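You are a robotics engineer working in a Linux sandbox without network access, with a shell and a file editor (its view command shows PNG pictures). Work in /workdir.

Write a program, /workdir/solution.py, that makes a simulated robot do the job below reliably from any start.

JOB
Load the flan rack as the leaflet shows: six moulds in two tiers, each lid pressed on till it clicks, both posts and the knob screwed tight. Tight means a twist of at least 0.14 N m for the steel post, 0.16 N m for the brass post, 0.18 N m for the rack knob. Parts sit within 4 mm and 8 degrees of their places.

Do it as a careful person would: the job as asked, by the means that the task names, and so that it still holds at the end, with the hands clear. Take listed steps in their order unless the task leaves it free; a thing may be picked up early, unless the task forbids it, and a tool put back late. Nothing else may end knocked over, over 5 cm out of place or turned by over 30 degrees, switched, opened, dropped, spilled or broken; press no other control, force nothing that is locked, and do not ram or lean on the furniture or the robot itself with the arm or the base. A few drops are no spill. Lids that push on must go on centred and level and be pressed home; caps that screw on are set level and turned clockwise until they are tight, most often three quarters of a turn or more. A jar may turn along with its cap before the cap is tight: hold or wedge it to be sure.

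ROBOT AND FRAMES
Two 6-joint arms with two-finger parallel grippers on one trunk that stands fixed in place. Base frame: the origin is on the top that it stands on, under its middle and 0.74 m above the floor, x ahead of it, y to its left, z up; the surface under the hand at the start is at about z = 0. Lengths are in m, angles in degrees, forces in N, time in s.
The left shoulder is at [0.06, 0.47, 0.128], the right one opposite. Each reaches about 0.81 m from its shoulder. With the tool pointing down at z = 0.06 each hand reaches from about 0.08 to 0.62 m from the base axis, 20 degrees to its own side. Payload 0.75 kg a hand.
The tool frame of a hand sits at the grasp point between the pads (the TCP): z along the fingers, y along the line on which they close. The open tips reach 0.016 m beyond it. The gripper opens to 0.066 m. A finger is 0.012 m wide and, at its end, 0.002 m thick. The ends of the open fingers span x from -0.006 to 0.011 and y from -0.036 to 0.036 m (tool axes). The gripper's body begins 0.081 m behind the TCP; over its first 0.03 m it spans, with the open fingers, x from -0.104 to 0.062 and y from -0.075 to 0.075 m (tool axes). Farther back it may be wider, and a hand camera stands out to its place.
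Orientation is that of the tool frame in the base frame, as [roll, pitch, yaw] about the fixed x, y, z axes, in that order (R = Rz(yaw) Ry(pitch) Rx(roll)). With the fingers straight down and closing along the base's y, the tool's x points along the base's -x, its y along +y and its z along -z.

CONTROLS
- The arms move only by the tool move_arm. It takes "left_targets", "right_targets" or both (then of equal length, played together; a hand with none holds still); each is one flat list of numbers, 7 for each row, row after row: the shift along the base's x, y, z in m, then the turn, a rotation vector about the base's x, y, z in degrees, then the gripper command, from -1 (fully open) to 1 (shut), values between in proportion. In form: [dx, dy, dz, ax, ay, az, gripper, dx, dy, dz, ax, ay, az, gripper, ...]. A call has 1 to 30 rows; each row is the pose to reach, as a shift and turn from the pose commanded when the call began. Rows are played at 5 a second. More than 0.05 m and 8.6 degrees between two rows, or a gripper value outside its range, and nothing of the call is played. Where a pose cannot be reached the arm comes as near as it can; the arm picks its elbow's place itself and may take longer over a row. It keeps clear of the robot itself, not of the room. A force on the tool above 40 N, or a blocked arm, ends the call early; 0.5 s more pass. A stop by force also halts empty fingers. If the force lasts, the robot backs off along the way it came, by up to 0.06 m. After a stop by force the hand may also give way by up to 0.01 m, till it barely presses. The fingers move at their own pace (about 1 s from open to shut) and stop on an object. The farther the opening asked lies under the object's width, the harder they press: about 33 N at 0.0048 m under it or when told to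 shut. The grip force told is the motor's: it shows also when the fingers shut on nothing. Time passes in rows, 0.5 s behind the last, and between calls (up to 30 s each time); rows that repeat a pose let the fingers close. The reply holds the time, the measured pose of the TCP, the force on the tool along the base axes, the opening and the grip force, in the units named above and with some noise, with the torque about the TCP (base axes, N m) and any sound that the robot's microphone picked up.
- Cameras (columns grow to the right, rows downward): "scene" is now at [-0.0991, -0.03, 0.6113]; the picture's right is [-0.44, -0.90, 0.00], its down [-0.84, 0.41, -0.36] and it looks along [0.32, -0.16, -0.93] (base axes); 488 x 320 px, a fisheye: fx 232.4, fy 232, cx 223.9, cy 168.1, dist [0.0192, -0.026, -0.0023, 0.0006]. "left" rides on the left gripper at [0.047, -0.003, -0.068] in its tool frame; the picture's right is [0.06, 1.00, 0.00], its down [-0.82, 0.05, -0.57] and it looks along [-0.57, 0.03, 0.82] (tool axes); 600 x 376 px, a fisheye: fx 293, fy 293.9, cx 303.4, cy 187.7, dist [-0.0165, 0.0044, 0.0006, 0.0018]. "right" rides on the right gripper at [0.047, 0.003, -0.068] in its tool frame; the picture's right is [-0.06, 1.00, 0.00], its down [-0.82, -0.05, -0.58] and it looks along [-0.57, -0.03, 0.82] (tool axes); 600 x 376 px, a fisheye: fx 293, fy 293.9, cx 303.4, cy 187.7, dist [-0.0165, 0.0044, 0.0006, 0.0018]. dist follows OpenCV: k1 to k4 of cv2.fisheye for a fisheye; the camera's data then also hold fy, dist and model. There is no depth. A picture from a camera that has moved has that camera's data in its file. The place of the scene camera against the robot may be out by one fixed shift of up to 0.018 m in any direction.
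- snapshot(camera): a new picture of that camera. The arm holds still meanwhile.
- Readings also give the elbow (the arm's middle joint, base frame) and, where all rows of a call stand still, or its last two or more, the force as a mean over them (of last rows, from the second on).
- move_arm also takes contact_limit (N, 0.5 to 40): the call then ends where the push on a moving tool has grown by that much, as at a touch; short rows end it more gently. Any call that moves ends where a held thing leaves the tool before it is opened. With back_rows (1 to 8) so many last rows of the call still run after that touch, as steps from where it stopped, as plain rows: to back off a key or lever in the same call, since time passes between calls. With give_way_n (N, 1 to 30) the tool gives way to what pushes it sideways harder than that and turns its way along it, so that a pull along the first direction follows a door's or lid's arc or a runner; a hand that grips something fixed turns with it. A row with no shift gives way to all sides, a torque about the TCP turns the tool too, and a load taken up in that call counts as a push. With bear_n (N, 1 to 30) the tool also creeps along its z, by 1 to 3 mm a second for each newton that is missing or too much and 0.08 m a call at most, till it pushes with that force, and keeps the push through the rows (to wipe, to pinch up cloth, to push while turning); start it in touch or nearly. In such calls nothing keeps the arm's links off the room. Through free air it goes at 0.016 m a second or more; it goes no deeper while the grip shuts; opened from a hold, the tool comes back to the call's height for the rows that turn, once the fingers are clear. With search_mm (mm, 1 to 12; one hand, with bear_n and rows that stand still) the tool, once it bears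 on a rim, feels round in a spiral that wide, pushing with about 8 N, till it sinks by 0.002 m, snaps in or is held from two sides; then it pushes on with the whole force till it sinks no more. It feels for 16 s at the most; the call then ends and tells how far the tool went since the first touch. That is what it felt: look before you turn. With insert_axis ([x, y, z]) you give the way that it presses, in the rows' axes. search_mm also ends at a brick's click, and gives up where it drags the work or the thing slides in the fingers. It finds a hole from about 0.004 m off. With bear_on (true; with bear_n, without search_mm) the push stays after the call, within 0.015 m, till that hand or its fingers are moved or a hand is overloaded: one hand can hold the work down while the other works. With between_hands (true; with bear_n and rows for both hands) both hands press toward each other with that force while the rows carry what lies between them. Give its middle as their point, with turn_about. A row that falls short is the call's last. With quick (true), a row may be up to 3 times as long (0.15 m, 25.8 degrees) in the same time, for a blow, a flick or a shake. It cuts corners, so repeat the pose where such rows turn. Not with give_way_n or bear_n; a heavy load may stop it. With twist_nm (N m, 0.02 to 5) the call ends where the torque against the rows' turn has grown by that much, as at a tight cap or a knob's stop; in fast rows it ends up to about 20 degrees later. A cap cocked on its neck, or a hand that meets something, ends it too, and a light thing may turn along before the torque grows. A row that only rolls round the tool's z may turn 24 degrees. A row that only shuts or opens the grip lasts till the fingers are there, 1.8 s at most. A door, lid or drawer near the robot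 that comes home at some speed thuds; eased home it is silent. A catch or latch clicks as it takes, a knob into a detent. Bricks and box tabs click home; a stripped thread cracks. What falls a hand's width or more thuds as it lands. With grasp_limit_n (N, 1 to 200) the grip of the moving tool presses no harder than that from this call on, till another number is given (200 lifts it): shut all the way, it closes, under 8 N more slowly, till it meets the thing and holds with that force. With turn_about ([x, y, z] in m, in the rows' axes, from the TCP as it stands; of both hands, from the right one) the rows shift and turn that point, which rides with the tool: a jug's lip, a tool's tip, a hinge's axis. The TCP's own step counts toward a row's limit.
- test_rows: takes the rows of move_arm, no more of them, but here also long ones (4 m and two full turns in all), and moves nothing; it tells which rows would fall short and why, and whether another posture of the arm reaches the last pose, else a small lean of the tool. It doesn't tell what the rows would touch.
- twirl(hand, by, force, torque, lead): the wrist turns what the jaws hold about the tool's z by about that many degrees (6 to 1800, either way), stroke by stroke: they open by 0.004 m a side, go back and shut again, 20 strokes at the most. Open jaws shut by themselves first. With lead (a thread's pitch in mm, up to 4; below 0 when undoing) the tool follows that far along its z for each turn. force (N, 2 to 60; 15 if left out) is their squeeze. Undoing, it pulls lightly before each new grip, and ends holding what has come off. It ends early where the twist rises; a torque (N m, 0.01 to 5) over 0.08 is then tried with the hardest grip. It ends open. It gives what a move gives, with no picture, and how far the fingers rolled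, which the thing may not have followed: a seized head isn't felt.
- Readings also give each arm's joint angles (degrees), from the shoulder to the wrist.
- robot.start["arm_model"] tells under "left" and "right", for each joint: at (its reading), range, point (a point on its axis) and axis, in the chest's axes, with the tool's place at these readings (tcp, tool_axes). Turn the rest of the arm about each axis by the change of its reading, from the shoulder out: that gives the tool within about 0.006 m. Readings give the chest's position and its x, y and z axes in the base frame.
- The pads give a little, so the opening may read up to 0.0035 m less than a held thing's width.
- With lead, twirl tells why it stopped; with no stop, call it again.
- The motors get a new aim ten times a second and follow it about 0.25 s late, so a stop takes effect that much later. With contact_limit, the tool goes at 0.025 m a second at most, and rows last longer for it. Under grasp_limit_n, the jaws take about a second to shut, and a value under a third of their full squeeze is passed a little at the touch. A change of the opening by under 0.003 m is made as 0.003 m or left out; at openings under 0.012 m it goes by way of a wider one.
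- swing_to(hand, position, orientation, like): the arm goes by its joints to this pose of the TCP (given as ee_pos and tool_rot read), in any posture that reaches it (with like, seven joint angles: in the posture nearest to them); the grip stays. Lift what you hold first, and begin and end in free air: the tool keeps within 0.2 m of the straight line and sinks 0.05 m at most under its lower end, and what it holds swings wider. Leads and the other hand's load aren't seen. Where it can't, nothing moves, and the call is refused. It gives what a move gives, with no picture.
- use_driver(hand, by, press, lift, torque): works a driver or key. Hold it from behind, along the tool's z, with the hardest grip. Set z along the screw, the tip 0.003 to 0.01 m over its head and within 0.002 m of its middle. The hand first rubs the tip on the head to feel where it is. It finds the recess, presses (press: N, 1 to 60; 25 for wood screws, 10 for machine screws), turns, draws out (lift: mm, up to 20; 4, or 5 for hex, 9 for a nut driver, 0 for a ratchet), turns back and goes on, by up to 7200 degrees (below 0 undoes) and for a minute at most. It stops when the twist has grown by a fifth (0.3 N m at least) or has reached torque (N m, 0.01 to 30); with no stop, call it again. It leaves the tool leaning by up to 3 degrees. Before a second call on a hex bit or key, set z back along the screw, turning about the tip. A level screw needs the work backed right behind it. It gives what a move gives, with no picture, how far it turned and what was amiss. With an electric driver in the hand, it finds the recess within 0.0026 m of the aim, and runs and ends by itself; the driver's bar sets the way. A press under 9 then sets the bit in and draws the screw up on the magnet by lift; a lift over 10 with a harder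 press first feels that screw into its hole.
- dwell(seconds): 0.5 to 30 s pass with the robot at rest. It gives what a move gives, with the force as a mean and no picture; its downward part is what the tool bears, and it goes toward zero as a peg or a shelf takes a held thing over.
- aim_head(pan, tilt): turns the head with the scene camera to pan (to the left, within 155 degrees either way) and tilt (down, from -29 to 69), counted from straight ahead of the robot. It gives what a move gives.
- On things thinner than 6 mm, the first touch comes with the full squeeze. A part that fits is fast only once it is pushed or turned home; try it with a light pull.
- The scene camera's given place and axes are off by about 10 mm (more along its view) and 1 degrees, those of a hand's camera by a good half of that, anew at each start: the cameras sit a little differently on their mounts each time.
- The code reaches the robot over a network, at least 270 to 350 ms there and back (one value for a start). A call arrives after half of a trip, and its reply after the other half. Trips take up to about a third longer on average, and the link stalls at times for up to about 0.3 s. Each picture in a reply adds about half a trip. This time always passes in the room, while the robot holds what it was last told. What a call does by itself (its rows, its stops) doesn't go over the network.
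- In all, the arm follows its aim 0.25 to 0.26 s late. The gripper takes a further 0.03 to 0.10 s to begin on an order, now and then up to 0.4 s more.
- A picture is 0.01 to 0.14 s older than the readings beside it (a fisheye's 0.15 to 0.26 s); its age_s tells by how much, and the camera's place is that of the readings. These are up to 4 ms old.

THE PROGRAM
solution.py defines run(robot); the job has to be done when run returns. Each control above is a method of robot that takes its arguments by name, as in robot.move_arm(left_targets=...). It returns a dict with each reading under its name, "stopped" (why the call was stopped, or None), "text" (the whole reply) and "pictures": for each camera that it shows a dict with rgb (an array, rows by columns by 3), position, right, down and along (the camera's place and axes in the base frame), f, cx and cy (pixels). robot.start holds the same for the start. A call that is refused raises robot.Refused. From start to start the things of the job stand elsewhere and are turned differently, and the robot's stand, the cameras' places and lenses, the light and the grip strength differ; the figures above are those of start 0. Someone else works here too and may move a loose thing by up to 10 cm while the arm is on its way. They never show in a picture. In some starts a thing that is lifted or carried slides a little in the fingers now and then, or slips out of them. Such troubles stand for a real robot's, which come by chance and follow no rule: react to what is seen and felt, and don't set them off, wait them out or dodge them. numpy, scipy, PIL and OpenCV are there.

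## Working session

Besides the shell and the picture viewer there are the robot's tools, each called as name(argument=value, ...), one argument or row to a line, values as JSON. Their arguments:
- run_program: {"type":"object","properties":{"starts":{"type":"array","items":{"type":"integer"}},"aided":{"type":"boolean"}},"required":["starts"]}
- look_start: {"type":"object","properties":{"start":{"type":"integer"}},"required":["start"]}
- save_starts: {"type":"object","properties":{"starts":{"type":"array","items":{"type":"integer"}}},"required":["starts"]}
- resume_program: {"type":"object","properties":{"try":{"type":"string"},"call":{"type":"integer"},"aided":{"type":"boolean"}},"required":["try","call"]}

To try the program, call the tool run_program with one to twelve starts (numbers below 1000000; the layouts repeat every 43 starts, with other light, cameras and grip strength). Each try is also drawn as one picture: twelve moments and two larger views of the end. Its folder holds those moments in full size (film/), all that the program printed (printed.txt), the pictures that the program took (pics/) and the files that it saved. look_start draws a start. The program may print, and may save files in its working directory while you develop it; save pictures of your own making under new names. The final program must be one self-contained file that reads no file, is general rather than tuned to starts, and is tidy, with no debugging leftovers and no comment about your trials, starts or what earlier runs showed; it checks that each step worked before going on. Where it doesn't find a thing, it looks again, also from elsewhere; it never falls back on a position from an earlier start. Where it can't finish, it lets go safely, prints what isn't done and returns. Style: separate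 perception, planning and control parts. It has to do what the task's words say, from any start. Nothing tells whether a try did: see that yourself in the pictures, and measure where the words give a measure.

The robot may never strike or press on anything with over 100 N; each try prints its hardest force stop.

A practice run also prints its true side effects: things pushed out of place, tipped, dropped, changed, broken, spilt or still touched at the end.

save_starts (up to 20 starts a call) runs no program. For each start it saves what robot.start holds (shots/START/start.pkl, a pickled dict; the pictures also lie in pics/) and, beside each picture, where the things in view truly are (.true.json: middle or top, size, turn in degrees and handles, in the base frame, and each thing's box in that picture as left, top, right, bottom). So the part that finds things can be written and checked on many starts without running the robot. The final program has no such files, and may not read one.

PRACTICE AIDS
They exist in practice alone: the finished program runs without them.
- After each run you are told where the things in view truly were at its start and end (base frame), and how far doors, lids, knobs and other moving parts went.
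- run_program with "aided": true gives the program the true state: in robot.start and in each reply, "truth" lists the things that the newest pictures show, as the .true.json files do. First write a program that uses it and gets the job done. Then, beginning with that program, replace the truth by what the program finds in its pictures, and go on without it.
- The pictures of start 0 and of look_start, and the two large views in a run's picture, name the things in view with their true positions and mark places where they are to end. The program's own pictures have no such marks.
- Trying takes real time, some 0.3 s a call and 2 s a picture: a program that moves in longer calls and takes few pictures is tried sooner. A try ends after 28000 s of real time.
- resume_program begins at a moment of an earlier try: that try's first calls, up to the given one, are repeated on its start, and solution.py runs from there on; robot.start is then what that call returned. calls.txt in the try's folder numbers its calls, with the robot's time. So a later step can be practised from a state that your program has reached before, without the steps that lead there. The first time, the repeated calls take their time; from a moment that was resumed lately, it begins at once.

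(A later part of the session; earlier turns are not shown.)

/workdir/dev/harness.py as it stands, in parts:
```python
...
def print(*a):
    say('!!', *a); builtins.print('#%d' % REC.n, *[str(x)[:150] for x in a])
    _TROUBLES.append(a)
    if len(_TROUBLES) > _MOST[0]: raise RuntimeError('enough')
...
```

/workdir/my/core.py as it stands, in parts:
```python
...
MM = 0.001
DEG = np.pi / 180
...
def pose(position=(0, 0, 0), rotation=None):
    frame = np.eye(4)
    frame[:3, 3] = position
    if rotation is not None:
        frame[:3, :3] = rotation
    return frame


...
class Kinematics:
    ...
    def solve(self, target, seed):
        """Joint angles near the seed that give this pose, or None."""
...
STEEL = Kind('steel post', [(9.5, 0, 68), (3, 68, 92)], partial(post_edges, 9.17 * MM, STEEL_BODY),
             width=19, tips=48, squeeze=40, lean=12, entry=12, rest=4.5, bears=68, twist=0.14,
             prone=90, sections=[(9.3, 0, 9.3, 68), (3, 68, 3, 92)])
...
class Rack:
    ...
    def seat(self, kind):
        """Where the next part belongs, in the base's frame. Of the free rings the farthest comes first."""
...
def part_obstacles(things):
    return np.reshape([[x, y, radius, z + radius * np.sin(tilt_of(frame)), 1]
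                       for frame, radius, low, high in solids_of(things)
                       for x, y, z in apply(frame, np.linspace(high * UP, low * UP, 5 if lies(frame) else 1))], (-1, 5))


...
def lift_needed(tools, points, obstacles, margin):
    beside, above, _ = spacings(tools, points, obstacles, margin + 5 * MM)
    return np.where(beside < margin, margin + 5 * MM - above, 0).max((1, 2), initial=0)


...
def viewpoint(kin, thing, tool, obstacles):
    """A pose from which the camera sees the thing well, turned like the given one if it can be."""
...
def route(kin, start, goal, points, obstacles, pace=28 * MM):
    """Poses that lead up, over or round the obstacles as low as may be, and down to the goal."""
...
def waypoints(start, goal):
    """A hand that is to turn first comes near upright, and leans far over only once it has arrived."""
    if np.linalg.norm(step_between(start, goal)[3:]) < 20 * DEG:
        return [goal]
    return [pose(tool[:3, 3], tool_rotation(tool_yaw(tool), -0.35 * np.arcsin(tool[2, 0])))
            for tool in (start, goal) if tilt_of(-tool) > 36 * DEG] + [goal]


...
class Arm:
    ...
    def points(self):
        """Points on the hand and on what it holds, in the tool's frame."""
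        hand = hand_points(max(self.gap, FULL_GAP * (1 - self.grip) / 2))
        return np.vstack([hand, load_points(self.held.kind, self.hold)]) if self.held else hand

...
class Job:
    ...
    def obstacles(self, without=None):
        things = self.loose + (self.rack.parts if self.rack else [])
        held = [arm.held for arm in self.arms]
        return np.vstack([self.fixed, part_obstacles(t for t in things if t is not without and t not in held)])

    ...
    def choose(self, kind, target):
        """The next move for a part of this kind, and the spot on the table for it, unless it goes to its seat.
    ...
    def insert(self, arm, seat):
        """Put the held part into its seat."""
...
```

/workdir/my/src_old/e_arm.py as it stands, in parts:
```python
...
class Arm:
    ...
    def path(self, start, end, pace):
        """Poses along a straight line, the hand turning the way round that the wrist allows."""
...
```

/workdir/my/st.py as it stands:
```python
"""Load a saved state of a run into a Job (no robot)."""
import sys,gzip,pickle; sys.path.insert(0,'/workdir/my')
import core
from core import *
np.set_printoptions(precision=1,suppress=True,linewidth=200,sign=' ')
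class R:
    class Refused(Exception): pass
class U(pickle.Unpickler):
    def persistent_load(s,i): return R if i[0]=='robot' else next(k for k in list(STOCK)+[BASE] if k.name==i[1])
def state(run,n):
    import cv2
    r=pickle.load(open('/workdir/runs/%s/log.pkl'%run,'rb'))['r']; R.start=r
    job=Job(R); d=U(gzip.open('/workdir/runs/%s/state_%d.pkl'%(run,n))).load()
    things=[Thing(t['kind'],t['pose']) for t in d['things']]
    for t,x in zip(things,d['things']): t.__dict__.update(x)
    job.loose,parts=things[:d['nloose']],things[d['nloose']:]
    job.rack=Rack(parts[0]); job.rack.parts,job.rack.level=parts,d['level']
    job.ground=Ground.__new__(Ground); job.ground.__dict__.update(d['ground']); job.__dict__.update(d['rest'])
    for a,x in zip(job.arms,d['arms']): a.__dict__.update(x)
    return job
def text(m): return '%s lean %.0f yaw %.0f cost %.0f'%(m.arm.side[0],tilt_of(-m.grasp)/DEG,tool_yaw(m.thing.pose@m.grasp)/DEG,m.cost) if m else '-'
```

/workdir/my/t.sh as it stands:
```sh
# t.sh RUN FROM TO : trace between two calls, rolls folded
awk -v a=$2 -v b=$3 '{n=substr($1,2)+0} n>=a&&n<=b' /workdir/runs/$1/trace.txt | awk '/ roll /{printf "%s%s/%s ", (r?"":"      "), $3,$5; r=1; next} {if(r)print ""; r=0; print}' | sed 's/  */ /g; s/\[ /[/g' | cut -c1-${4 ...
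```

```bash
cd /workdir; sh my/t.sh 035_start47 244 600 210 | grep -v "settle\|  dip\|sight_rack\|stock\|preview"
```

```text
#244 shut gap 18.00 N 32.70
#245 took left steel post at [314.9 119.2 6. ] lean 0 yaw -50 cost 0 true [313. 117.] z 27.0 tilt 1 yaw -90.0
#245 laying home [148. 48. 0.] tilt 0
#246 DROP steel post row 3 of 12 hand [194.7 59.9 103.2] from base 224 []
#246 !! Trouble: test drop.
#289 LANDED steel post seen 289 (array([223., 66., 16.]), 'tilt', 90, 'from base 212') base [322. -122. 13.] -99.00 believed [array([244., 70., 6.])]
#289 === t 609 cpu 53 put on a steel post 4
#289 choose left steel post at [244. 70. 6.] lean 0 yaw -70 cost 0 spot [150. 22.] seat [330.3 -121.3 14.4]
#292 sight steel post shot 292 sup 0.25 26 d [-5. 2.6 4.3] [0.2 -0. -0. ]
#292 search_fallen steel post shot 292 sup 0.41 49 d [-58.3 -9.8 10.5] [-12.9 89.3 13. ]
#292 !! Trouble: the steel post is not where it was seen.
#333 === t 729 cpu 77 put on a steel post 4
#333 choose right steel post at [-30. -384. 0.] lean 0 yaw 110 cost 108 spot None seat [330.1 -121.1 14.7]
#337 sight steel post shot 337 sup 0.22 23 d [-0.3 -3. -2.4] [0.1 -0.3 -0. ]
#337 search_fallen steel post shot 337 sup 0.68 81 d [-32. -25.1 11.5] [-68.5 -69.2 -69. ]
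#337 refound [-62.5 -363.1 2. ] axis [-1.1 100. 0.7] q [136.7 -45.5 142.7 -1.3 85.5 28.5] true [223. 66.] z 2.0 tilt 90 yaw 105.0
#337 === t 756 cpu 84 put on a steel post 4
#337 choose right steel post at [-62. -409.1 11.5] lean 58 yaw 91 cost 13 spot [-40. -194.] seat [329.1 -119.6 13.8]
#339 sight steel post shot 339 sup 0.32 38 d [-3.1 -2.1 -4.5] [0.2 0. -0.2]
#339 search_fallen steel post shot 339 sup 0.45 55 d [-2.4 -47.5 4.3] [-64.5 -65.3 -71.8]
#339 refound [-65.3 -364.9 -3.1] axis [-0.8 99.5 10.3] q [117.7 -3.7 134.3 12.6 81.1 22. ] true [223. 66.] z 2.0 tilt 90 yaw 105.0
#341 sight steel post shot 341 sup 0.39 46 d [-0.9 0.3 -6.1] [-2.6 -0. -0.1]
#341 refound [-66.1 -364.4 -9.2] axis [-0.7 99.8 5.7] q [120.9 -7.9 139.2 12.5 74. 25.8] true [223. 66.] z 2.0 tilt 90 yaw 105.0
#345 > move_arm stops so far: 1, the hardest at 40 N | stopped in row 2 (right hand): the force on the tool passed its limit at 40 N (the readings are from after the stop); the commanded pose is now the measure
#345 !! Trouble: the right arm was stopped: stopped in row 2 (right hand): the force on the tool passed its limit at 40 N (the readings are from after the stop); the commanded pose is now the measured one.
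#346 > swing_to stops so far: 1, the hardest at 40 N
#347 > move_arm stops so far: 1, the hardest at 40 N
#348 > move_arm stops so far: 1, the hardest at 40 N
#349 > move_arm stops so far: 1, the hardest at 40 N
#351 > move_arm stops so far: 1, the hardest at 40 N
#353 > move_arm stops so far: 1, the hardest at 40 N
#355 > move_arm stops so far: 1, the hardest at 40 N
#357 > move_arm stops so far: 1, the hardest at 40 N
#359 > move_arm stops so far: 1, the hardest at 40 N
#361 > move_arm stops so far: 1, the hardest at 40 N
#362 > move_arm stops so far: 1, the hardest at 40 N
#364 > move_arm stops so far: 1, the hardest at 40 N
#365 > move_arm stops so far: 1, the hardest at 40 N
#367 > move_arm stops so far: 1, the hardest at 40 N
#369 > move_arm stops so far: 1, the hardest at 40 N
#370 > move_arm stops so far: 1, the hardest at 40 N
#372 > move_arm stops so far: 1, the hardest at 40 N
#374 > move_arm stops so far: 1, the hardest at 40 N
#376 > move_arm stops so far: 1, the hardest at 40 N
#378 > move_arm stops so far: 1, the hardest at 40 N
#380 > move_arm stops so far: 1, the hardest at 40 N
#382 > move_arm stops so far: 1, the hardest at 40 N
#383 > move_arm stops so far: 1, the hardest at 40 N
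#385 > move_arm stops so far: 1, the hardest at 40 N
#386 > move_arm stops so far: 1, the hardest at 40 N
#388 > move_arm stops so far: 1, the hardest at 40 N
#389 === t 883 cpu 109 put on a steel post 4
#389 !! Trouble: no steel post is in view.
#390 > move_arm stops so far: 1, the hardest at 40 N
#391 > move_arm stops so far: 1, the hardest at 40 N
#393 > move_arm stops so far: 1, the hardest at 40 N
#395 > move_arm stops so far: 1, the hardest at 40 N
#397 > move_arm stops so far: 1, the hardest at 40 N
#399 > move_arm stops so far: 1, the hardest at 40 N
#401 > move_arm stops so far: 1, the hardest at 40 N
#403 > move_arm stops so far: 1, the hardest at 40 N
#404 > move_arm stops so far: 1, the hardest at 40 N
#406 > move_arm stops so far: 1, the hardest at 40 N
#407 > move_arm stops so far: 1, the hardest at 40 N
#409 > move_arm stops so far: 1, the hardest at 40 N
#411 > move_arm stops so far: 1, the hardest at 40 N
#412 > move_arm stops so far: 1, the hardest at 40 N
#414 > move_arm stops so far: 1, the hardest at 40 N
#416 > move_arm stops so far: 1, the hardest at 40 N
#418 > move_arm stops so far: 1, the hardest at 40 N
#420 > move_arm stops so far: 1, the hardest at 40 N
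#422 > move_arm stops so far: 1, the hardest at 40 N
#424 > move_arm stops so far: 1, the hardest at 40 N
#425 > move_arm stops so far: 1, the hardest at 40 N
#427 > move_arm stops so far: 1, the hardest at 40 N
#428 > move_arm stops so far: 1, the hardest at 40 N
#430 > move_arm stops so far: 1, the hardest at 40 N
#431 === t 991 cpu 124 put on a steel post 4
#431 choose left steel post at [246. 70. 6.] lean 0 yaw -40 cost 1 spot [148. 50.] seat [330.2 -121.6 14.3]
#432 > move_arm stops so far: 1, the hardest at 40 N
#433 > move_arm stops so far: 1, the hardest at 40 N
#434 sight steel post shot 434 sup 0.34 35 d [-4.1 -1. -3.9] [-0.3 -0.1 0. ]
#434 search_fallen steel post shot 434 sup 0.53 64 d [25.2 7.6 10.5] [122.3 15. -117.7]
#434 refound [226.6 66.5 7. ] axis [-97. -24. -3.8] q [66.6 17.1 82.1 -1.8 80.7 28.1] true [223. 66.] z 2.0 tilt 90 yaw 105.0
#434 === t 1013 cpu 132 put on a steel post 4
#434 choose left steel post at [271.2 77.6 16.5] lean 58 yaw -166 cost 19 spot [18. 234.] seat [330.2 -121.6 14.3]
#435 > move_arm stops so far: 1, the hardest at 40 N
#436 > move_arm stops so far: 1, the hardest at 40 N
#437 sight steel post shot 437 sup 0.42 50 d [0.4 0.2 -2. ] [0.3 -1. -0.7]
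#437 search_fallen steel post shot 437 sup 0.77 91 d [44.4 12.1 8.3] [121.4 17.6 -115.9]
#437 refound [226.9 65.6 5.8] axis [-95.8 -28.2 -4.6] q [87.6 24.2 95.5 -37.7 70.9 -61.7] true [223. 66.] z 2.0 tilt 90 yaw 105.0
#438 > move_arm stops so far: 1, the hardest at 40 N
#439 sight steel post shot 439 sup 0.64 76 d [-0.9 -0.4 1.1] [-0.4 1.5 -0.3]
#439 refound [225.9 65.4 6.8] axis [-96.1 -27.7 -1.8] q [86.1 26. 94.7 -38.1 70.6 -60. ] true [223. 66.] z 2.0 tilt 90 yaw 105.0
#440 > move_arm stops so far: 1, the hardest at 40 N
#441 > move_arm stops so far: 1, the hardest at 40 N
#442 > move_arm stops so far: 1, the hardest at 40 N
#443 > move_arm stops so far: 1, the hardest at 40 N
#443 shut gap 18.00 N 33.10
#444 > move_arm stops so far: 1, the hardest at 40 N
#444 took left steel post at [270.1 78.2 16.3] lean 58 yaw -164 cost 19 true [223. 66.] z 70.0 tilt 90 yaw 106.0
#444 laying home [18. 234. 0.] tilt 0
#445 > move_arm stops so far: 1, the hardest at 40 N
#446 > move_arm stops so far: 1, the hardest at 40 N
#447 sight_held steel post shot 447 sup 0.75 66 d [-0.6 1.1 0.2] [-2.5 0. -0. ]
#448 > move_arm stops so far: 1, the hardest at 40 N
#449 > move_arm stops so far: 1, the hardest at 40 N
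#449 release: foot [19.7 230.6 1.3] tilt 1.2 q [137.9 -22.6 170.4 -99.7 44.9 143.1] true [20. 233.] z 0.0 tilt 4 yaw -136.0
#450 > move_arm stops so far: 1, the hardest at 40 N
#451 > move_arm stops so far: 1, the hardest at 40 N
#452 > move_arm stops so far: 1, the hardest at 40 N
#452 laid down []
#452 === t 1073 cpu 142 put on a steel post 4
#452 choose left steel post at [18. 234. 0.] lean 0 yaw -100 cost 0 spot [148. 50.] seat [330.2 -121.6 14.3]
#453 > move_arm stops so far: 1, the hardest at 40 N
#454 > move_arm stops so far: 1, the hardest at 40 N
#455 sight steel post shot 455 sup 0.76 80 d [-0.7 -1.6 3. ] [-0.1 0.2 0. ]
#456 > move_arm stops so far: 1, the hardest at 40 N
#457 sight steel post shot 457 sup 0.74 79 d [0. -0.1 0.1] [-0.3 0.2 -0. ]
#458 > move_arm stops so far: 1, the hardest at 40 N
#459 > move_arm stops so far: 1, the hardest at 40 N
#460 > move_arm stops so far: 1, the hardest at 40 N
#461 > move_arm stops so far: 1, the hardest at 40 N
#462 > move_arm stops so far: 1, the hardest at 40 N
#462 shut gap 18.00 N 33.30
#463 > move_arm stops so far: 1, the hardest at 40 N
#463 took left steel post at [23.3 234.3 3. ] lean 0 yaw -100 cost 0 true [23. 234.] z 25.0 tilt 1 yaw -136.0
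#463 laying home [148. 50. 0.] tilt 0
#464 > move_arm stops so far: 1, the hardest at 40 N
#464 DROP steel post row 2 of 13 hand [85.9 136.7 114.5] from base 355 []
#464 !! Trouble: test drop.
#465 > swing_to stops so far: 1, the hardest at 40 N
#466 > move_arm stops so far: 1, the hardest at 40 N
#467 > move_arm stops so far: 1, the hardest at 40 N
#468 > move_arm stops so far: 1, the hardest at 40 N
#470 > move_arm stops so far: 1, the hardest at 40 N
#472 > move_arm stops so far: 1, the hardest at 40 N
#474 > move_arm stops so far: 1, the hardest at 40 N
#476 > move_arm stops so far: 1, the hardest at 40 N
#478 > move_arm stops so far: 1, the hardest at 40 N
#480 > move_arm stops so far: 1, the hardest at 40 N
#481 > move_arm stops so far: 1, the hardest at 40 N
#483 > move_arm stops so far: 1, the hardest at 40 N
#484 > move_arm stops so far: 1, the hardest at 40 N
#486 > move_arm stops so far: 1, the hardest at 40 N
#488 > move_arm stops so far: 1, the hardest at 40 N
#489 > move_arm stops so far: 1, the hardest at 40 N
#491 > move_arm stops so far: 1, the hardest at 40 N
#493 > move_arm stops so far: 1, the hardest at 40 N
#495 > move_arm stops so far: 1, the hardest at 40 N
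#497 > move_arm stops so far: 1, the hardest at 40 N
#499 > move_arm stops so far: 1, the hardest at 40 N
#501 > move_arm stops so far: 1, the hardest at 40 N
#502 > move_arm stops so far: 1, the hardest at 40 N
#504 > move_arm stops so far: 1, the hardest at 40 N
#505 > move_arm stops so far: 1, the hardest at 40 N
#507 > move_arm stops so far: 1, the hardest at 40 N
#508 LANDED steel post seen 508 (array([74., 224., 10.]), 'tilt', 90, 'from base 426') base [322. -122. 13.] -99.00 believed [array([90., 218., 0.])]
#508 === t 1190 cpu 158 put on a steel post 4
#508 choose left steel post at [90. 218. 0.] lean 0 yaw -80 cost 0 spot [150. 22.] seat [330.1 -121.1 14.5]
#509 > move_arm stops so far: 1, the hardest at 40 N
#510 > move_arm stops so far: 1, the hardest at 40 N
#511 sight steel post shot 511 sup 0.22 22 d [6.4 0.7 -5.5] [-0.1 -0.2 -0. ]
#511 search_fallen steel post shot 511 sup 0.50 60 d [29.4 0.7 6.4] [-122.5 9.3 122.9]
#511 refound [74. 225.7 -3.1] axis [-98.8 15.2 0.3] q [84.5 -17.6 124.8 -1.9 72.2 6.3] true [74. 224.] z -3.0 tilt 90 yaw -100.0
#511 === t 1212 cpu 166 put on a steel post 4
#511 choose left steel post at [119.4 218.7 6.4] lean 58 yaw 171 cost 19 spot [-50. 192.] seat [330.1 -121.1 14.5]
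#512 > move_arm stops so far: 1, the hardest at 40 N
#513 sight steel post shot 513 sup 0.31 36 d [-2.2 0.6 -7.6] [-0.5 -3.2 1.2]
#513 search_fallen steel post shot 513 sup 0.37 46 d [-45.2 7.2 3.9] [4.8 90.7 -12. ]
#513 !! Trouble: the steel post is not where it was seen.
#514 > move_arm stops so far: 1, the hardest at 40 N
#515 > move_arm stops so far: 1, the hardest at 40 N
#517 > move_arm stops so far: 1, the hardest at 40 N
#519 > move_arm stops so far: 1, the hardest at 40 N
#521 > move_arm stops so far: 1, the hardest at 40 N
#523 > move_arm stops so far: 1, the hardest at 40 N
#525 > move_arm stops so far: 1, the hardest at 40 N
#527 > move_arm stops so far: 1, the hardest at 40 N
#528 > move_arm stops so far: 1, the hardest at 40 N
#530 > move_arm stops so far: 1, the hardest at 40 N
#531 > move_arm stops so far: 1, the hardest at 40 N
#533 > move_arm stops so far: 1, the hardest at 40 N
#535 > move_arm stops so far: 1, the hardest at 40 N
#536 > move_arm stops so far: 1, the hardest at 40 N
#538 > move_arm stops so far: 1, the hardest at 40 N
#540 > move_arm stops so far: 1, the hardest at 40 N
#542 > move_arm stops so far: 1, the hardest at 40 N
#544 > move_arm stops so far: 1, the hardest at 40 N
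#546 > move_arm stops so far: 1, the hardest at 40 N
#548 > move_arm stops so far: 1, the hardest at 40 N
#549 > move_arm stops so far: 1, the hardest at 40 N
#551 > move_arm stops so far: 1, the hardest at 40 N
#552 > move_arm stops so far: 1, the hardest at 40 N
#554 > move_arm stops so far: 1, the hardest at 40 N
#555 === t 1330 cpu 191 put on a steel post 4
#555 choose left steel post at [38. 226. 0.] lean 0 yaw -100 cost 0 spot [148. 48.] seat [329.9 -121.6 14.8]
#556 > move_arm stops so far: 1, the hardest at 40 N
#557 > move_arm stops so far: 1, the hardest at 40 N
#558 sight steel post shot 558 sup 0.28 28 d [4.5 2.6 0.6] [0.2 -0.2 0. ]
#558 search_fallen steel post shot 558 sup 0.47 56 d [80.9 -5. 9. ] [-125.9 6. 123.2]
#558 refound [73.1 225.3 -0.5] axis [-99.5 9.5 -2.2] q [96.3 -19. 125.9 -1.7 72.6 -2.6] true [74. 224.] z -3.0 tilt 90 yaw -100.0
#558 === t 1353 cpu 198 put on a steel post 4
#558 choose left steel post at [118.9 221. 9. ] lean 50 yaw -5 cost 25 spot [-34. 218.] seat [329.9 -121.6 14.8]
#559 > move_arm stops so far: 1, the hardest at 40 N
#560 > move_arm stops so far: 1, the hardest at 40 N
#561 sight steel post shot 561 sup 0.37 48 d [-4.3 -3.4 -5.5] [0. 0. -1.8]
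#561 search_fallen steel post shot 561 sup 0.58 68 d [20.4 -7.7 11.1] [-120.8 9.7 124.1]
#561 refound [48.1 224.9 1. ] axis [-98.7 15.9 2.7] q [125. 2.4 135.5 -39.8 69.5 143.2] true [74. 224.] z -3.0 tilt 90 yaw -100.0
#562 > move_arm stops so far: 1, the hardest at 40 N
#563 > move_arm stops so far: 1, the hardest at 40 N
#564 > move_arm stops so far: 1, the hardest at 40 N
#565 sight steel post shot 565 sup 0.37 44 d [4.9 2.2 -4.6] [-0.2 -1.2 -0.6]
#565 refound [53.1 227.6 -3.5] axis [-98.5 17. 0.6] q [120.9 -2.9 136.8 -34.4 61.9 -47. ] true [74. 224.] z -3.0 tilt 90 yaw -100.0
#566 > move_arm stops so far: 1, the hardest at 40 N
#567 > move_arm stops so far: 1, the hardest at 40 N
#568 > move_arm stops so far: 1, the hardest at 40 N
#569 > move_arm stops so far: 1, the hardest at 40 N
#570 > move_arm stops so far: 1, the hardest at 40 N
#571 > move_arm stops so far: 1, the hardest at 40 N
#572 > move_arm stops so far: 1, the hardest at 40 N
#572 shut gap 18.30 N 32.90
#573 > move_arm stops so far: 1, the hardest at 40 N
#573 took left steel post at [98.4 219.8 5.9] lean 58 yaw 170 cost 18 true [72. 226.] z 65.0 tilt 91 yaw -100.0
#573 laying home [-34. 218. 0.] tilt 0
#574 > move_arm stops so far: 1, the hardest at 40 N
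#575 > move_arm stops so far: 1, the hardest at 40 N
#576 sight_held steel post shot 576 sup 0.49 46 d [-0.4 0.9 -0.9] [1.5 -0.9 0. ]
#577 > move_arm stops so far: 1, the hardest at 40 N
#578 > move_arm stops so far: 1, the hardest at 40 N
#578 release: foot [-27.4 224.4 -13.3] tilt 1.9 q [71.4 -8.2 164.5 93. 51.6 -149.4] true [-7. 245.] z -9.0 tilt 122 yaw -35.0
#579 > move_arm stops so far: 1, the hardest at 40 N
#580 > move_arm stops so far: 1, the hardest at 40 N
#581 > move_arm stops so far: 1, the hardest at 40 N
#581 laid down [('steel post', 90)]
#582 > move_arm stops so far: 1, the hardest at 40 N
#583 > move_arm stops so far: 1, the hardest at 40 N
#583 !! Not done: put on a steel post, put on a shelf, put on a brass post, put on a cover.
#583 end t 1436 cpu 209
```

```bash
cd /workdir && sh my/t.sh 035_start62 264 400 210 | grep -v "settle\|  dip\|sight_rack\|stock\|preview" | head -40; echo; sh my/t.sh 035_start56 256 310 210 | grep -v "settle\|  dip\|sight_rack\|stock\|preview"
```

```text
#265 shut gap 18.30 N 28.10
#266 took left steel post at [312.4 165.9 6.7] lean 0 yaw -50 cost 0 true [311. 169.] z 26.0 tilt 1 yaw -90.0
#266 laying home [138. -48. 0.] tilt 0
#267 DROP steel post row 5 of 18 hand [190.4 13.7 105. ] from base 141 []
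#267 !! Trouble: test drop.
#310 LANDED steel post seen 310 (array([256., 13., 10.]), 'tilt', 90, 'from base 105') base [287. -87. 13.] -89.00 believed [array([286., 34., 0.])]
#310 === t 613 cpu 52 put on a steel post 4
#310 choose right steel post at [286. 34. 0.] lean 0 yaw 70 cost 41 spot None seat [287.9 -83.9 15.7]
#314 sight steel post shot 314 sup 0.39 40 d [2.3 1.4 -6.6] [0.4 0.3 -0. ]
#314 search_fallen steel post shot 314 sup 0.40 48 d [28.3 17.8 11.1] [107.8 34.9 -106.1]
#316 sight steel post shot 316 sup 0.28 30 d [-1.3 -3.2 -5.9] [0.1 0.1 0. ]
#316 !! Trouble: the steel post is not where it was seen.
#358 === t 737 cpu 76 put on a steel post 4
#358 choose right steel post at [280. 30. 0.] lean 0 yaw 40 cost 40 spot None seat [288.1 -84.7 14.7]
#362 sight steel post shot 362 sup 0.34 36 d [1.2 0.1 -5.6] [0. 0.1 0. ]
#362 search_fallen steel post shot 362 sup 0.48 56 d [-36.5 -33. 10. ] [-30.9 86.7 30.6]
#362 refound [279.1 26.1 0.5] axis [77.4 63.3 -1. ] q [67.5 42.9 40.8 -1.1 96.1 26.8] true [256. 13.] z -3.0 tilt 90 yaw -52.0
#362 === t 764 cpu 83 put on a steel post 4
#362 choose left steel post at [243.5 -3. 10. ] lean 50 yaw -141 cost 30 spot [70. 240.] seat [290.1 -88.1 14.7]
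#366 sight steel post shot 366 sup 0.54 67 d [-6. -2.5 -2.4] [-0. 0.1 -0.7]
#366 search_fallen steel post shot 366 sup 0.47 52 d [-59. -45.8 7.7] [-30.7 86.6 30.5]
#366 refound [273.4 23.1 -2. ] axis [78.2 62.3 -1.1] q [45.6 34. 84.1 40.4 72.9 -116.6] true [256. 13.] z -3.0 tilt 90 yaw -52.0
#368 sight steel post shot 368 sup 0.59 73 d [3. 3. 1.8] [0.7 -0.8 -0. ]
#368 refound [276.4 26.1 -0.1] axis [78.2 62.3 0.8] q [48.3 34.4 84.6 41.5 70.9 -116. ] true [256. 13.] z -3.0 tilt 90 yaw -52.0
#377 dip -4.17 [-0.2 0.1] z 4.08 n 3 bias 1.33
#379 shut gap 18.30 N 28.20
#380 took left steel post at [240.5 -2.6 9.4] lean 50 yaw -141 cost 63 true [255. 18.] z 49.0 tilt 91 yaw -51.0
#380 laying home [70. 240. 0.] tilt 0
#384 sight_held steel post shot 384 sup 0.50 42 d [1.3 -23.7 -4.3] [-15.7 -1.1 -0.1]
#386 release: foot [69.7 241.3 -4.5] tilt 0.2 q [88.7 30.8 103.9 -2.2 110.1 -6. ] true [72. 227.] z -8.0 tilt 134 yaw 21.0
#388 > move_arm heard: thud
#389 laid down [('steel post', 90)]
#389 === t 838 cpu 93 put on a steel post 4
#389 choose left steel post at [70. 240. 0.] lean 0 yaw -90 cost 0 spot [136. -54.] seat [290.1 -88.1 14.7]
#389 !! Trouble: the left arm cannot reach there.
#389 !! Trouble: the left arm cannot reach there.
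#389 !! Trouble: the left arm cannot reach there.
#389 !! Trouble: the left arm cannot reach there.
#389 !! Trouble: the left arm cannot reach there.
#389 !! Trouble: the left arm cannot reach there.

#256 shut gap 18.00 N 32.80
#257 took left steel post at [312.9 168.6 7.2] lean 0 yaw -50 cost 0 true [312. 168.] z 26.0 tilt 0 yaw -90.0
#257 laying home [146. 50. 0.] tilt 0
#258 DROP steel post row 7 of 13 hand [147.2 46.1 99.4] from base 202 []
#258 !! Trouble: test drop.
#260 > move_arm heard: thud
#301 LANDED steel post seen 301 (array([503., 614., -730.]), 'tilt', 90, 'from base 723') base [303. -81. 13.] -90.00 believed []
#301 === t 624 cpu 54 put on a steel post 4
#301 !! Trouble: no steel post is in view.
```

```bash
cd /workdir && cat my/v.py && python my/v.py 035_start47:292 2>&1 | tail -2; python my/v.py 035_start 47:292,47:337,47:513,47:561,62:314,62:366 3 1
```

```text
"""v.py RUN shots [cols zoom [x0,y0,x1,y1]] : pictures (turned upright) with the fitted edges."""
import os,sys,pickle,cv2,numpy as np
sys.path.insert(0,'/workdir/my')
def load(run):
    out=[]
    with open('/workdir/runs/%s/log.pkl'%run,'rb') as f:
        while True:
            try: x=pickle.load(f)
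            except Exception: break
            out.append(x)
    files = sorted((f for f in os.listdir('/workdir/runs/%s/pics' % run) if f.endswith('.png') and not f.startswith('000')), key=lambda f: int(f.split('_')[0]))
    shots = [p for x in out if x['kind'] == 'call' for p in ((x.get('r') or {}).get('pictures') or {}).values() if 'path' not in p]
    for p, f in zip(shots[::-1], files[::-1]): p['path'] = '/workdir/runs/%s/pics/%s' % (run, f)
    return out,{l['n']:l for l in out if l['kind']=='call'}
def data_of(C,n):
    p=list(C[n]['r']['pictures'].values())[0]
    return dict(p,rgb=cv2.imread(p['path'])[...,::-1])
def sheet(ims,cols,out='/workdir/my/a.png'):
    h=max(i.shape[0] for i in ims); w=max(i.shape[1] for i in ims)
    ims=[cv2.copyMakeBorder(i,0,h-i.shape[0],0,w-i.shape[1],0) for i in ims]
    while len(ims)%cols: ims.append(0*ims[0])
    cv2.imwrite(out,np.vstack([np.hstack(ims[i:i+cols]) for i in range(0,len(ims),cols)]))
def draw(rgb,sets,label,zoom,box=None):
    x0,y0,x1,y1=box or (0,0,rgb.shape[1],rgb.shape[0])
    im=cv2.resize(np.ascontiguousarray(rgb[y0:y1,x0:x1,::-1]).astype(np.float32),None,fx=zoom,fy=zoom,interpolation=cv2.INTER_CUBIC).clip(0,255)
    im=(255*(im/255)**.8).astype(np.uint8)
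    for px,col in zip(sets,[(255,255,0),(255,0,255),(0,255,0),(0,255,255)]*9):
        for u in (px-[x0,y0]+.5)*zoom-.5: cv2.circle(im,tuple(u.round().astype(int).clip(-9999,9999).tolist()),1,col,-1)
    im=np.ascontiguousarray(im[::-1,::-1]); cv2.putText(im,label,(4,16),0,.55,(0,255,255),2); return im
if __name__=='__main__':
    a=sys.argv; ims=[]; zoom=float(a[4]) if len(a)>4 else 1.1; box=tuple(map(int,a[5].split(','))) if len(a)>5 else None; logs={}
    for item in a[2].split(','):
        run,n=(a[1]+item.split(':')[0],item.split(':')[1]) if ':' in item else (a[1],item)
        bare=n.endswith('b'); n=int(n.rstrip('b'))
        if run not in logs: logs[run]=load(run)
        L,C=logs[run]; F=[] if bare else [l for l in L if l['kind']=='fit' and l['shot']==n]
        ims.append(draw(data_of(C,n)['rgb'],[l['pixels'] for l in F],item+' '+' '.join('%.2f'%l['fit'][1] for l in F),zoom,box))
    sheet(ims,int(a[3]) if len(a)>3 else 3)
                ~^^^
IndexError: list index out of range
```

View /workdir/my/a.png

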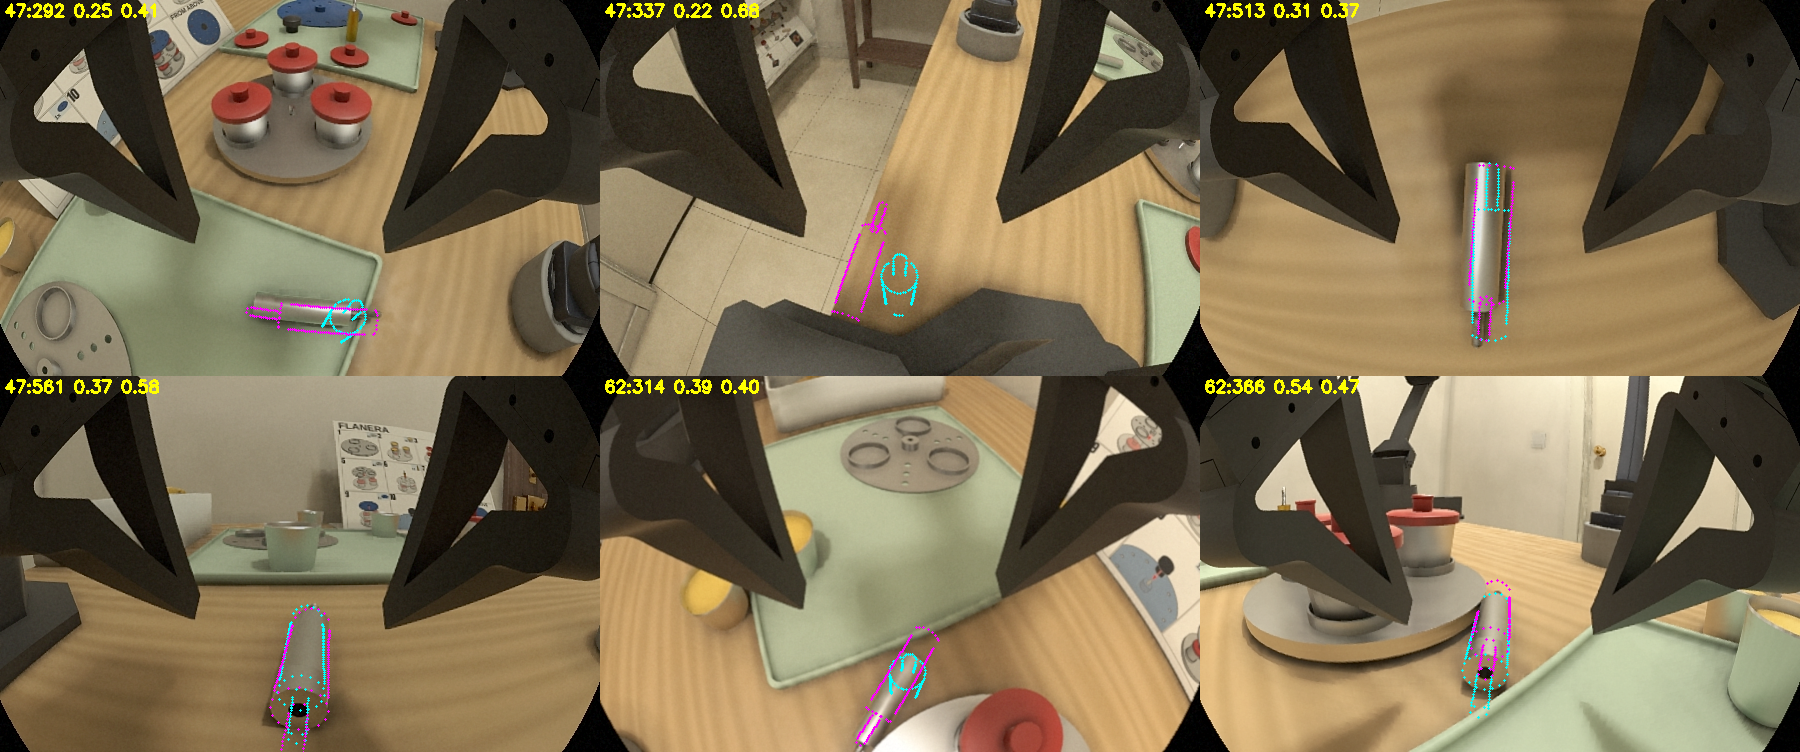

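```bash
cd /workdir && sed -n 1,100p src/b_picture.py; cat > /tmp/d62.py <<'EOF'
import sys; sys.path.insert(0,'/workdir/my')
from st import *
job=state('035_start62',389); arm=job.arms[0]; print(arm.q/DEG, arm.kin.low/DEG, arm.kin.high/DEG)
m,sp=job.choose(STEEL,job.rack.base.pose@job.rack.seat(STEEL)); t=m.thing
goal=viewpoint(arm.kin,t,t.pose@m.grasp,job.obstacles())
stop=waypoints(arm.tool,goal)[0]
q=arm.q
for tool in route(arm.kin,arm.tool,stop,arm.points(),np.vstack([job.obstacles(),part_obstacles([t])+[0,0,.1,0,0]])):
    q=arm.kin.solve(tool,q+arm.offsets)-arm.offsets; print(tool[:3,3]/MM,q/DEG)
print(lift_needed(arm.tool[None],arm.points(),job.obstacles(),15*MM))
EOF
cd my && python /tmp/d62.py
```

```text
# ======================================================================================
# Perception: pictures and edge fitting
# ======================================================================================
Edges = namedtuple('Edges', 'points along outward channel sign strength')
Fit = namedtuple('Fit', 'pose support matches spread')


class Picture:
    """A fisheye picture with the pose of its camera (x right, y down, z along the view)."""

    def __init__(self, data, camera=None, joints=None, gap=None):
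        self.camera, self.joints, self.gap = camera, joints, gap
        self.rgb = data['rgb'].astype(np.float32)
        self.focal = np.array([data['f'], data.get('fy', data['f'])])
        self.centre = np.array([data['cx'], data['cy']])
        self.dist = np.array(data['dist'], float)
        axes = np.array([data['right'], data['down'], data['along']], float).T
        self.pose = pose(data['position'], Rotation.from_matrix(axes).as_matrix())
        self.channels = {}
        self.hidden = np.zeros(self.rgb.shape[:2], np.float32)

    def pixels(self, points):
        """Pixels of points given in the camera's frame."""
        radius = np.maximum(np.hypot(points[..., 0], points[..., 1]), 1e-9)
        angle = np.arctan2(radius, points[..., 2])
        bent = angle * (1 + angle ** 2 * np.polyval(self.dist[::-1], np.minimum(angle, 1.4) ** 2))
        return points[..., :2] * (bent / radius)[..., None] * self.focal + self.centre

    def project(self, points):
        return self.pixels(apply(inverse(self.pose), points))

    def channel(self, name):
        if name not in self.channels:
            red, green, blue = self.rgb.transpose(2, 0, 1)
            total = red + green + blue + 30
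            self.channels[name] = {
                'colour': lambda: self.rgb,
                'light': lambda: total / 300,
                'shade': lambda: np.log(total),
                'red': lambda: 3 * (red - green) / total,
                'yellow': lambda: (6 * green - red - 5 * blue) / total,
                'warm': lambda: 3 * (red - blue) / total,
                'lively': lambda: self.channel('shade') + self.channel('yellow'),
            }[name]()
        return self.channels[name]

    def softened(self, name):
        if (name, 'soft') not in self.channels:
            self.channels[name, 'soft'] = cv2.GaussianBlur(self.channel(name), (0, 0), 1.1)
        return self.channels[name, 'soft']

    def sample(self, image, pixels):
        grid = pixels.reshape(-1, pixels.shape[-2], 2).astype(np.float32)
        values = cv2.remap(image, grid[..., 0], grid[..., 1], cv2.INTER_LINEAR,
                           borderMode=cv2.BORDER_REPLICATE)
        return values.reshape(pixels.shape[:-1] + image.shape[2:])

    def shows(self, pixels):
        """Which pixels lie inside the lens's image and are not behind the fingers."""
        height, width = self.hidden.shape
        inside = np.all((pixels > 3) & (pixels < [width - 4, height - 4]), axis=-1)
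        inside &= np.linalg.norm((pixels - self.centre) / self.focal, axis=-1) < 1.04
        return inside & (self.sample(self.hidden, pixels) < 0.01)

    def find_edges(self, frame, edges, reach):
        """Search across each model edge; gives the pixels found, their normals and masks."""
        local = inverse(self.pose) @ frame
        at = self.pixels(apply(local, edges.points))
        along = self.pixels(apply(local, edges.points + 1e-4 * edges.along)) - at
        along /= np.linalg.norm(along, axis=1)[:, None] + 1e-12
        normal = along[:, ::-1] * [1, -1]
        outward = self.pixels(apply(local, edges.points + 1e-4 * edges.outward)) - at
        normal *= np.where((outward * normal).sum(1) < 0, -1, 1)[:, None]
        offsets = np.arange(-reach - 2, reach + 2.01, 0.5)
        grid = at[:, None] + offsets[None, :, None] * normal[:, None]
        image = self.channel(edges.channel)
        profile = sum(self.sample(image, grid + side * along[:, None])
                      for side in (-1.5, -0.5, 0.5, 1.5)) / 4
        slope = 2 * gaussian_filter1d(profile, 1.6, axis=1, order=1, mode='nearest')
        if edges.channel == 'colour':
            slope = np.linalg.norm(slope, axis=2) / (profile.mean((1, 2))[:, None] + 10)
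        slope = slope * edges.sign if edges.sign else np.abs(slope)
        merit = slope * np.exp(-0.5 * (offsets / (1.2 * reach)) ** 2)
        best = merit[:, 4:-4].argmax(1) + 4
        before, peak, after = (slope[np.arange(len(at)), best + k] for k in (-1, 0, 1))
        fine = np.clip(0.5 * (before - after) / (before - 2 * peak + after - 1e-12), -0.5, 0.5)
        found = at + (offsets[best] + 0.5 * fine)[:, None] * normal
        visible = self.shows(at)
        good = (peak >= np.maximum(before, after)) & (peak > edges.strength)
        return found, normal, visible & good & self.shows(found), visible


def circle_edges(radius, height, channel, sign, strength, count=72, centre=(0, 0)):
    outward = heading(np.arange(count) * 2 * np.pi / count)
    points = radius * outward + [centre[0], centre[1], height]
    return Edges(points, np.cross(UP, outward), outward, channel, sign, strength)


[ 88.6  25.2 102.7  -2.1 115.9  -6.5] [-175. -104.    2. -175. -105. -175.] [ 175.   70.  178.  175.  126.  175.]
[  70.   230.6  120.6] [ 88.6  23.3 101.9  -2.1 118.6  -6.5]
[  70.   230.6  131. ] [ 88.6  22.2 101.4  -2.1 120.2  -6.5]
[  70.   230.6  136.2] [ 88.6  21.7 101.   -2.1 121.1  -6.5]
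[  70.   230.6  137.9] [ 88.6  21.5 100.9  -2.1 121.4  -6.5]
[  70.   230.6  132.6] [ 88.7  19.4 102.4  -2.1 117.4  -6.5]
[  70.   230.6  127.3] [ 88.7  17.2 104.   -2.2 113.3  -6.4]
[  70.   230.6  127.3] [ 88.7  14.4 105.5  -2.2 110.   -6.4]
[  70.   230.6  127.3] [ 88.8  11.5 107.1  -2.2 106.6  -6.3]
[  70.   230.6  127.3] [ 88.8   8.6 108.9  -2.2 103.2  -6.3]
[  70.   230.6  127.3] [ 88.8   5.6 110.8  -2.3  99.6  -6.2]
[  70.   230.6  127.3] [ 88.9   2.5 112.8  -2.3  96.   -6.2]
[  70.   230.6  127.3] [ 88.9  -0.6 115.   -2.4  92.3  -6.1]
[  70.   230.6  127.3] [ 88.9  -2.4 116.4  -2.4  90.   -6.1]
[  70.   230.6  127.3] [ 88.9  -3.4 117.   -2.4  88.9  -6. ]
[  70.   230.6  127.3] [ 89.   -3.7 117.3  -2.4  88.5  -6. ]
[  70.   230.6  103.2] [ 89.   -1.6 120.   -2.4  83.7  -6. ]
[ 0.]
```

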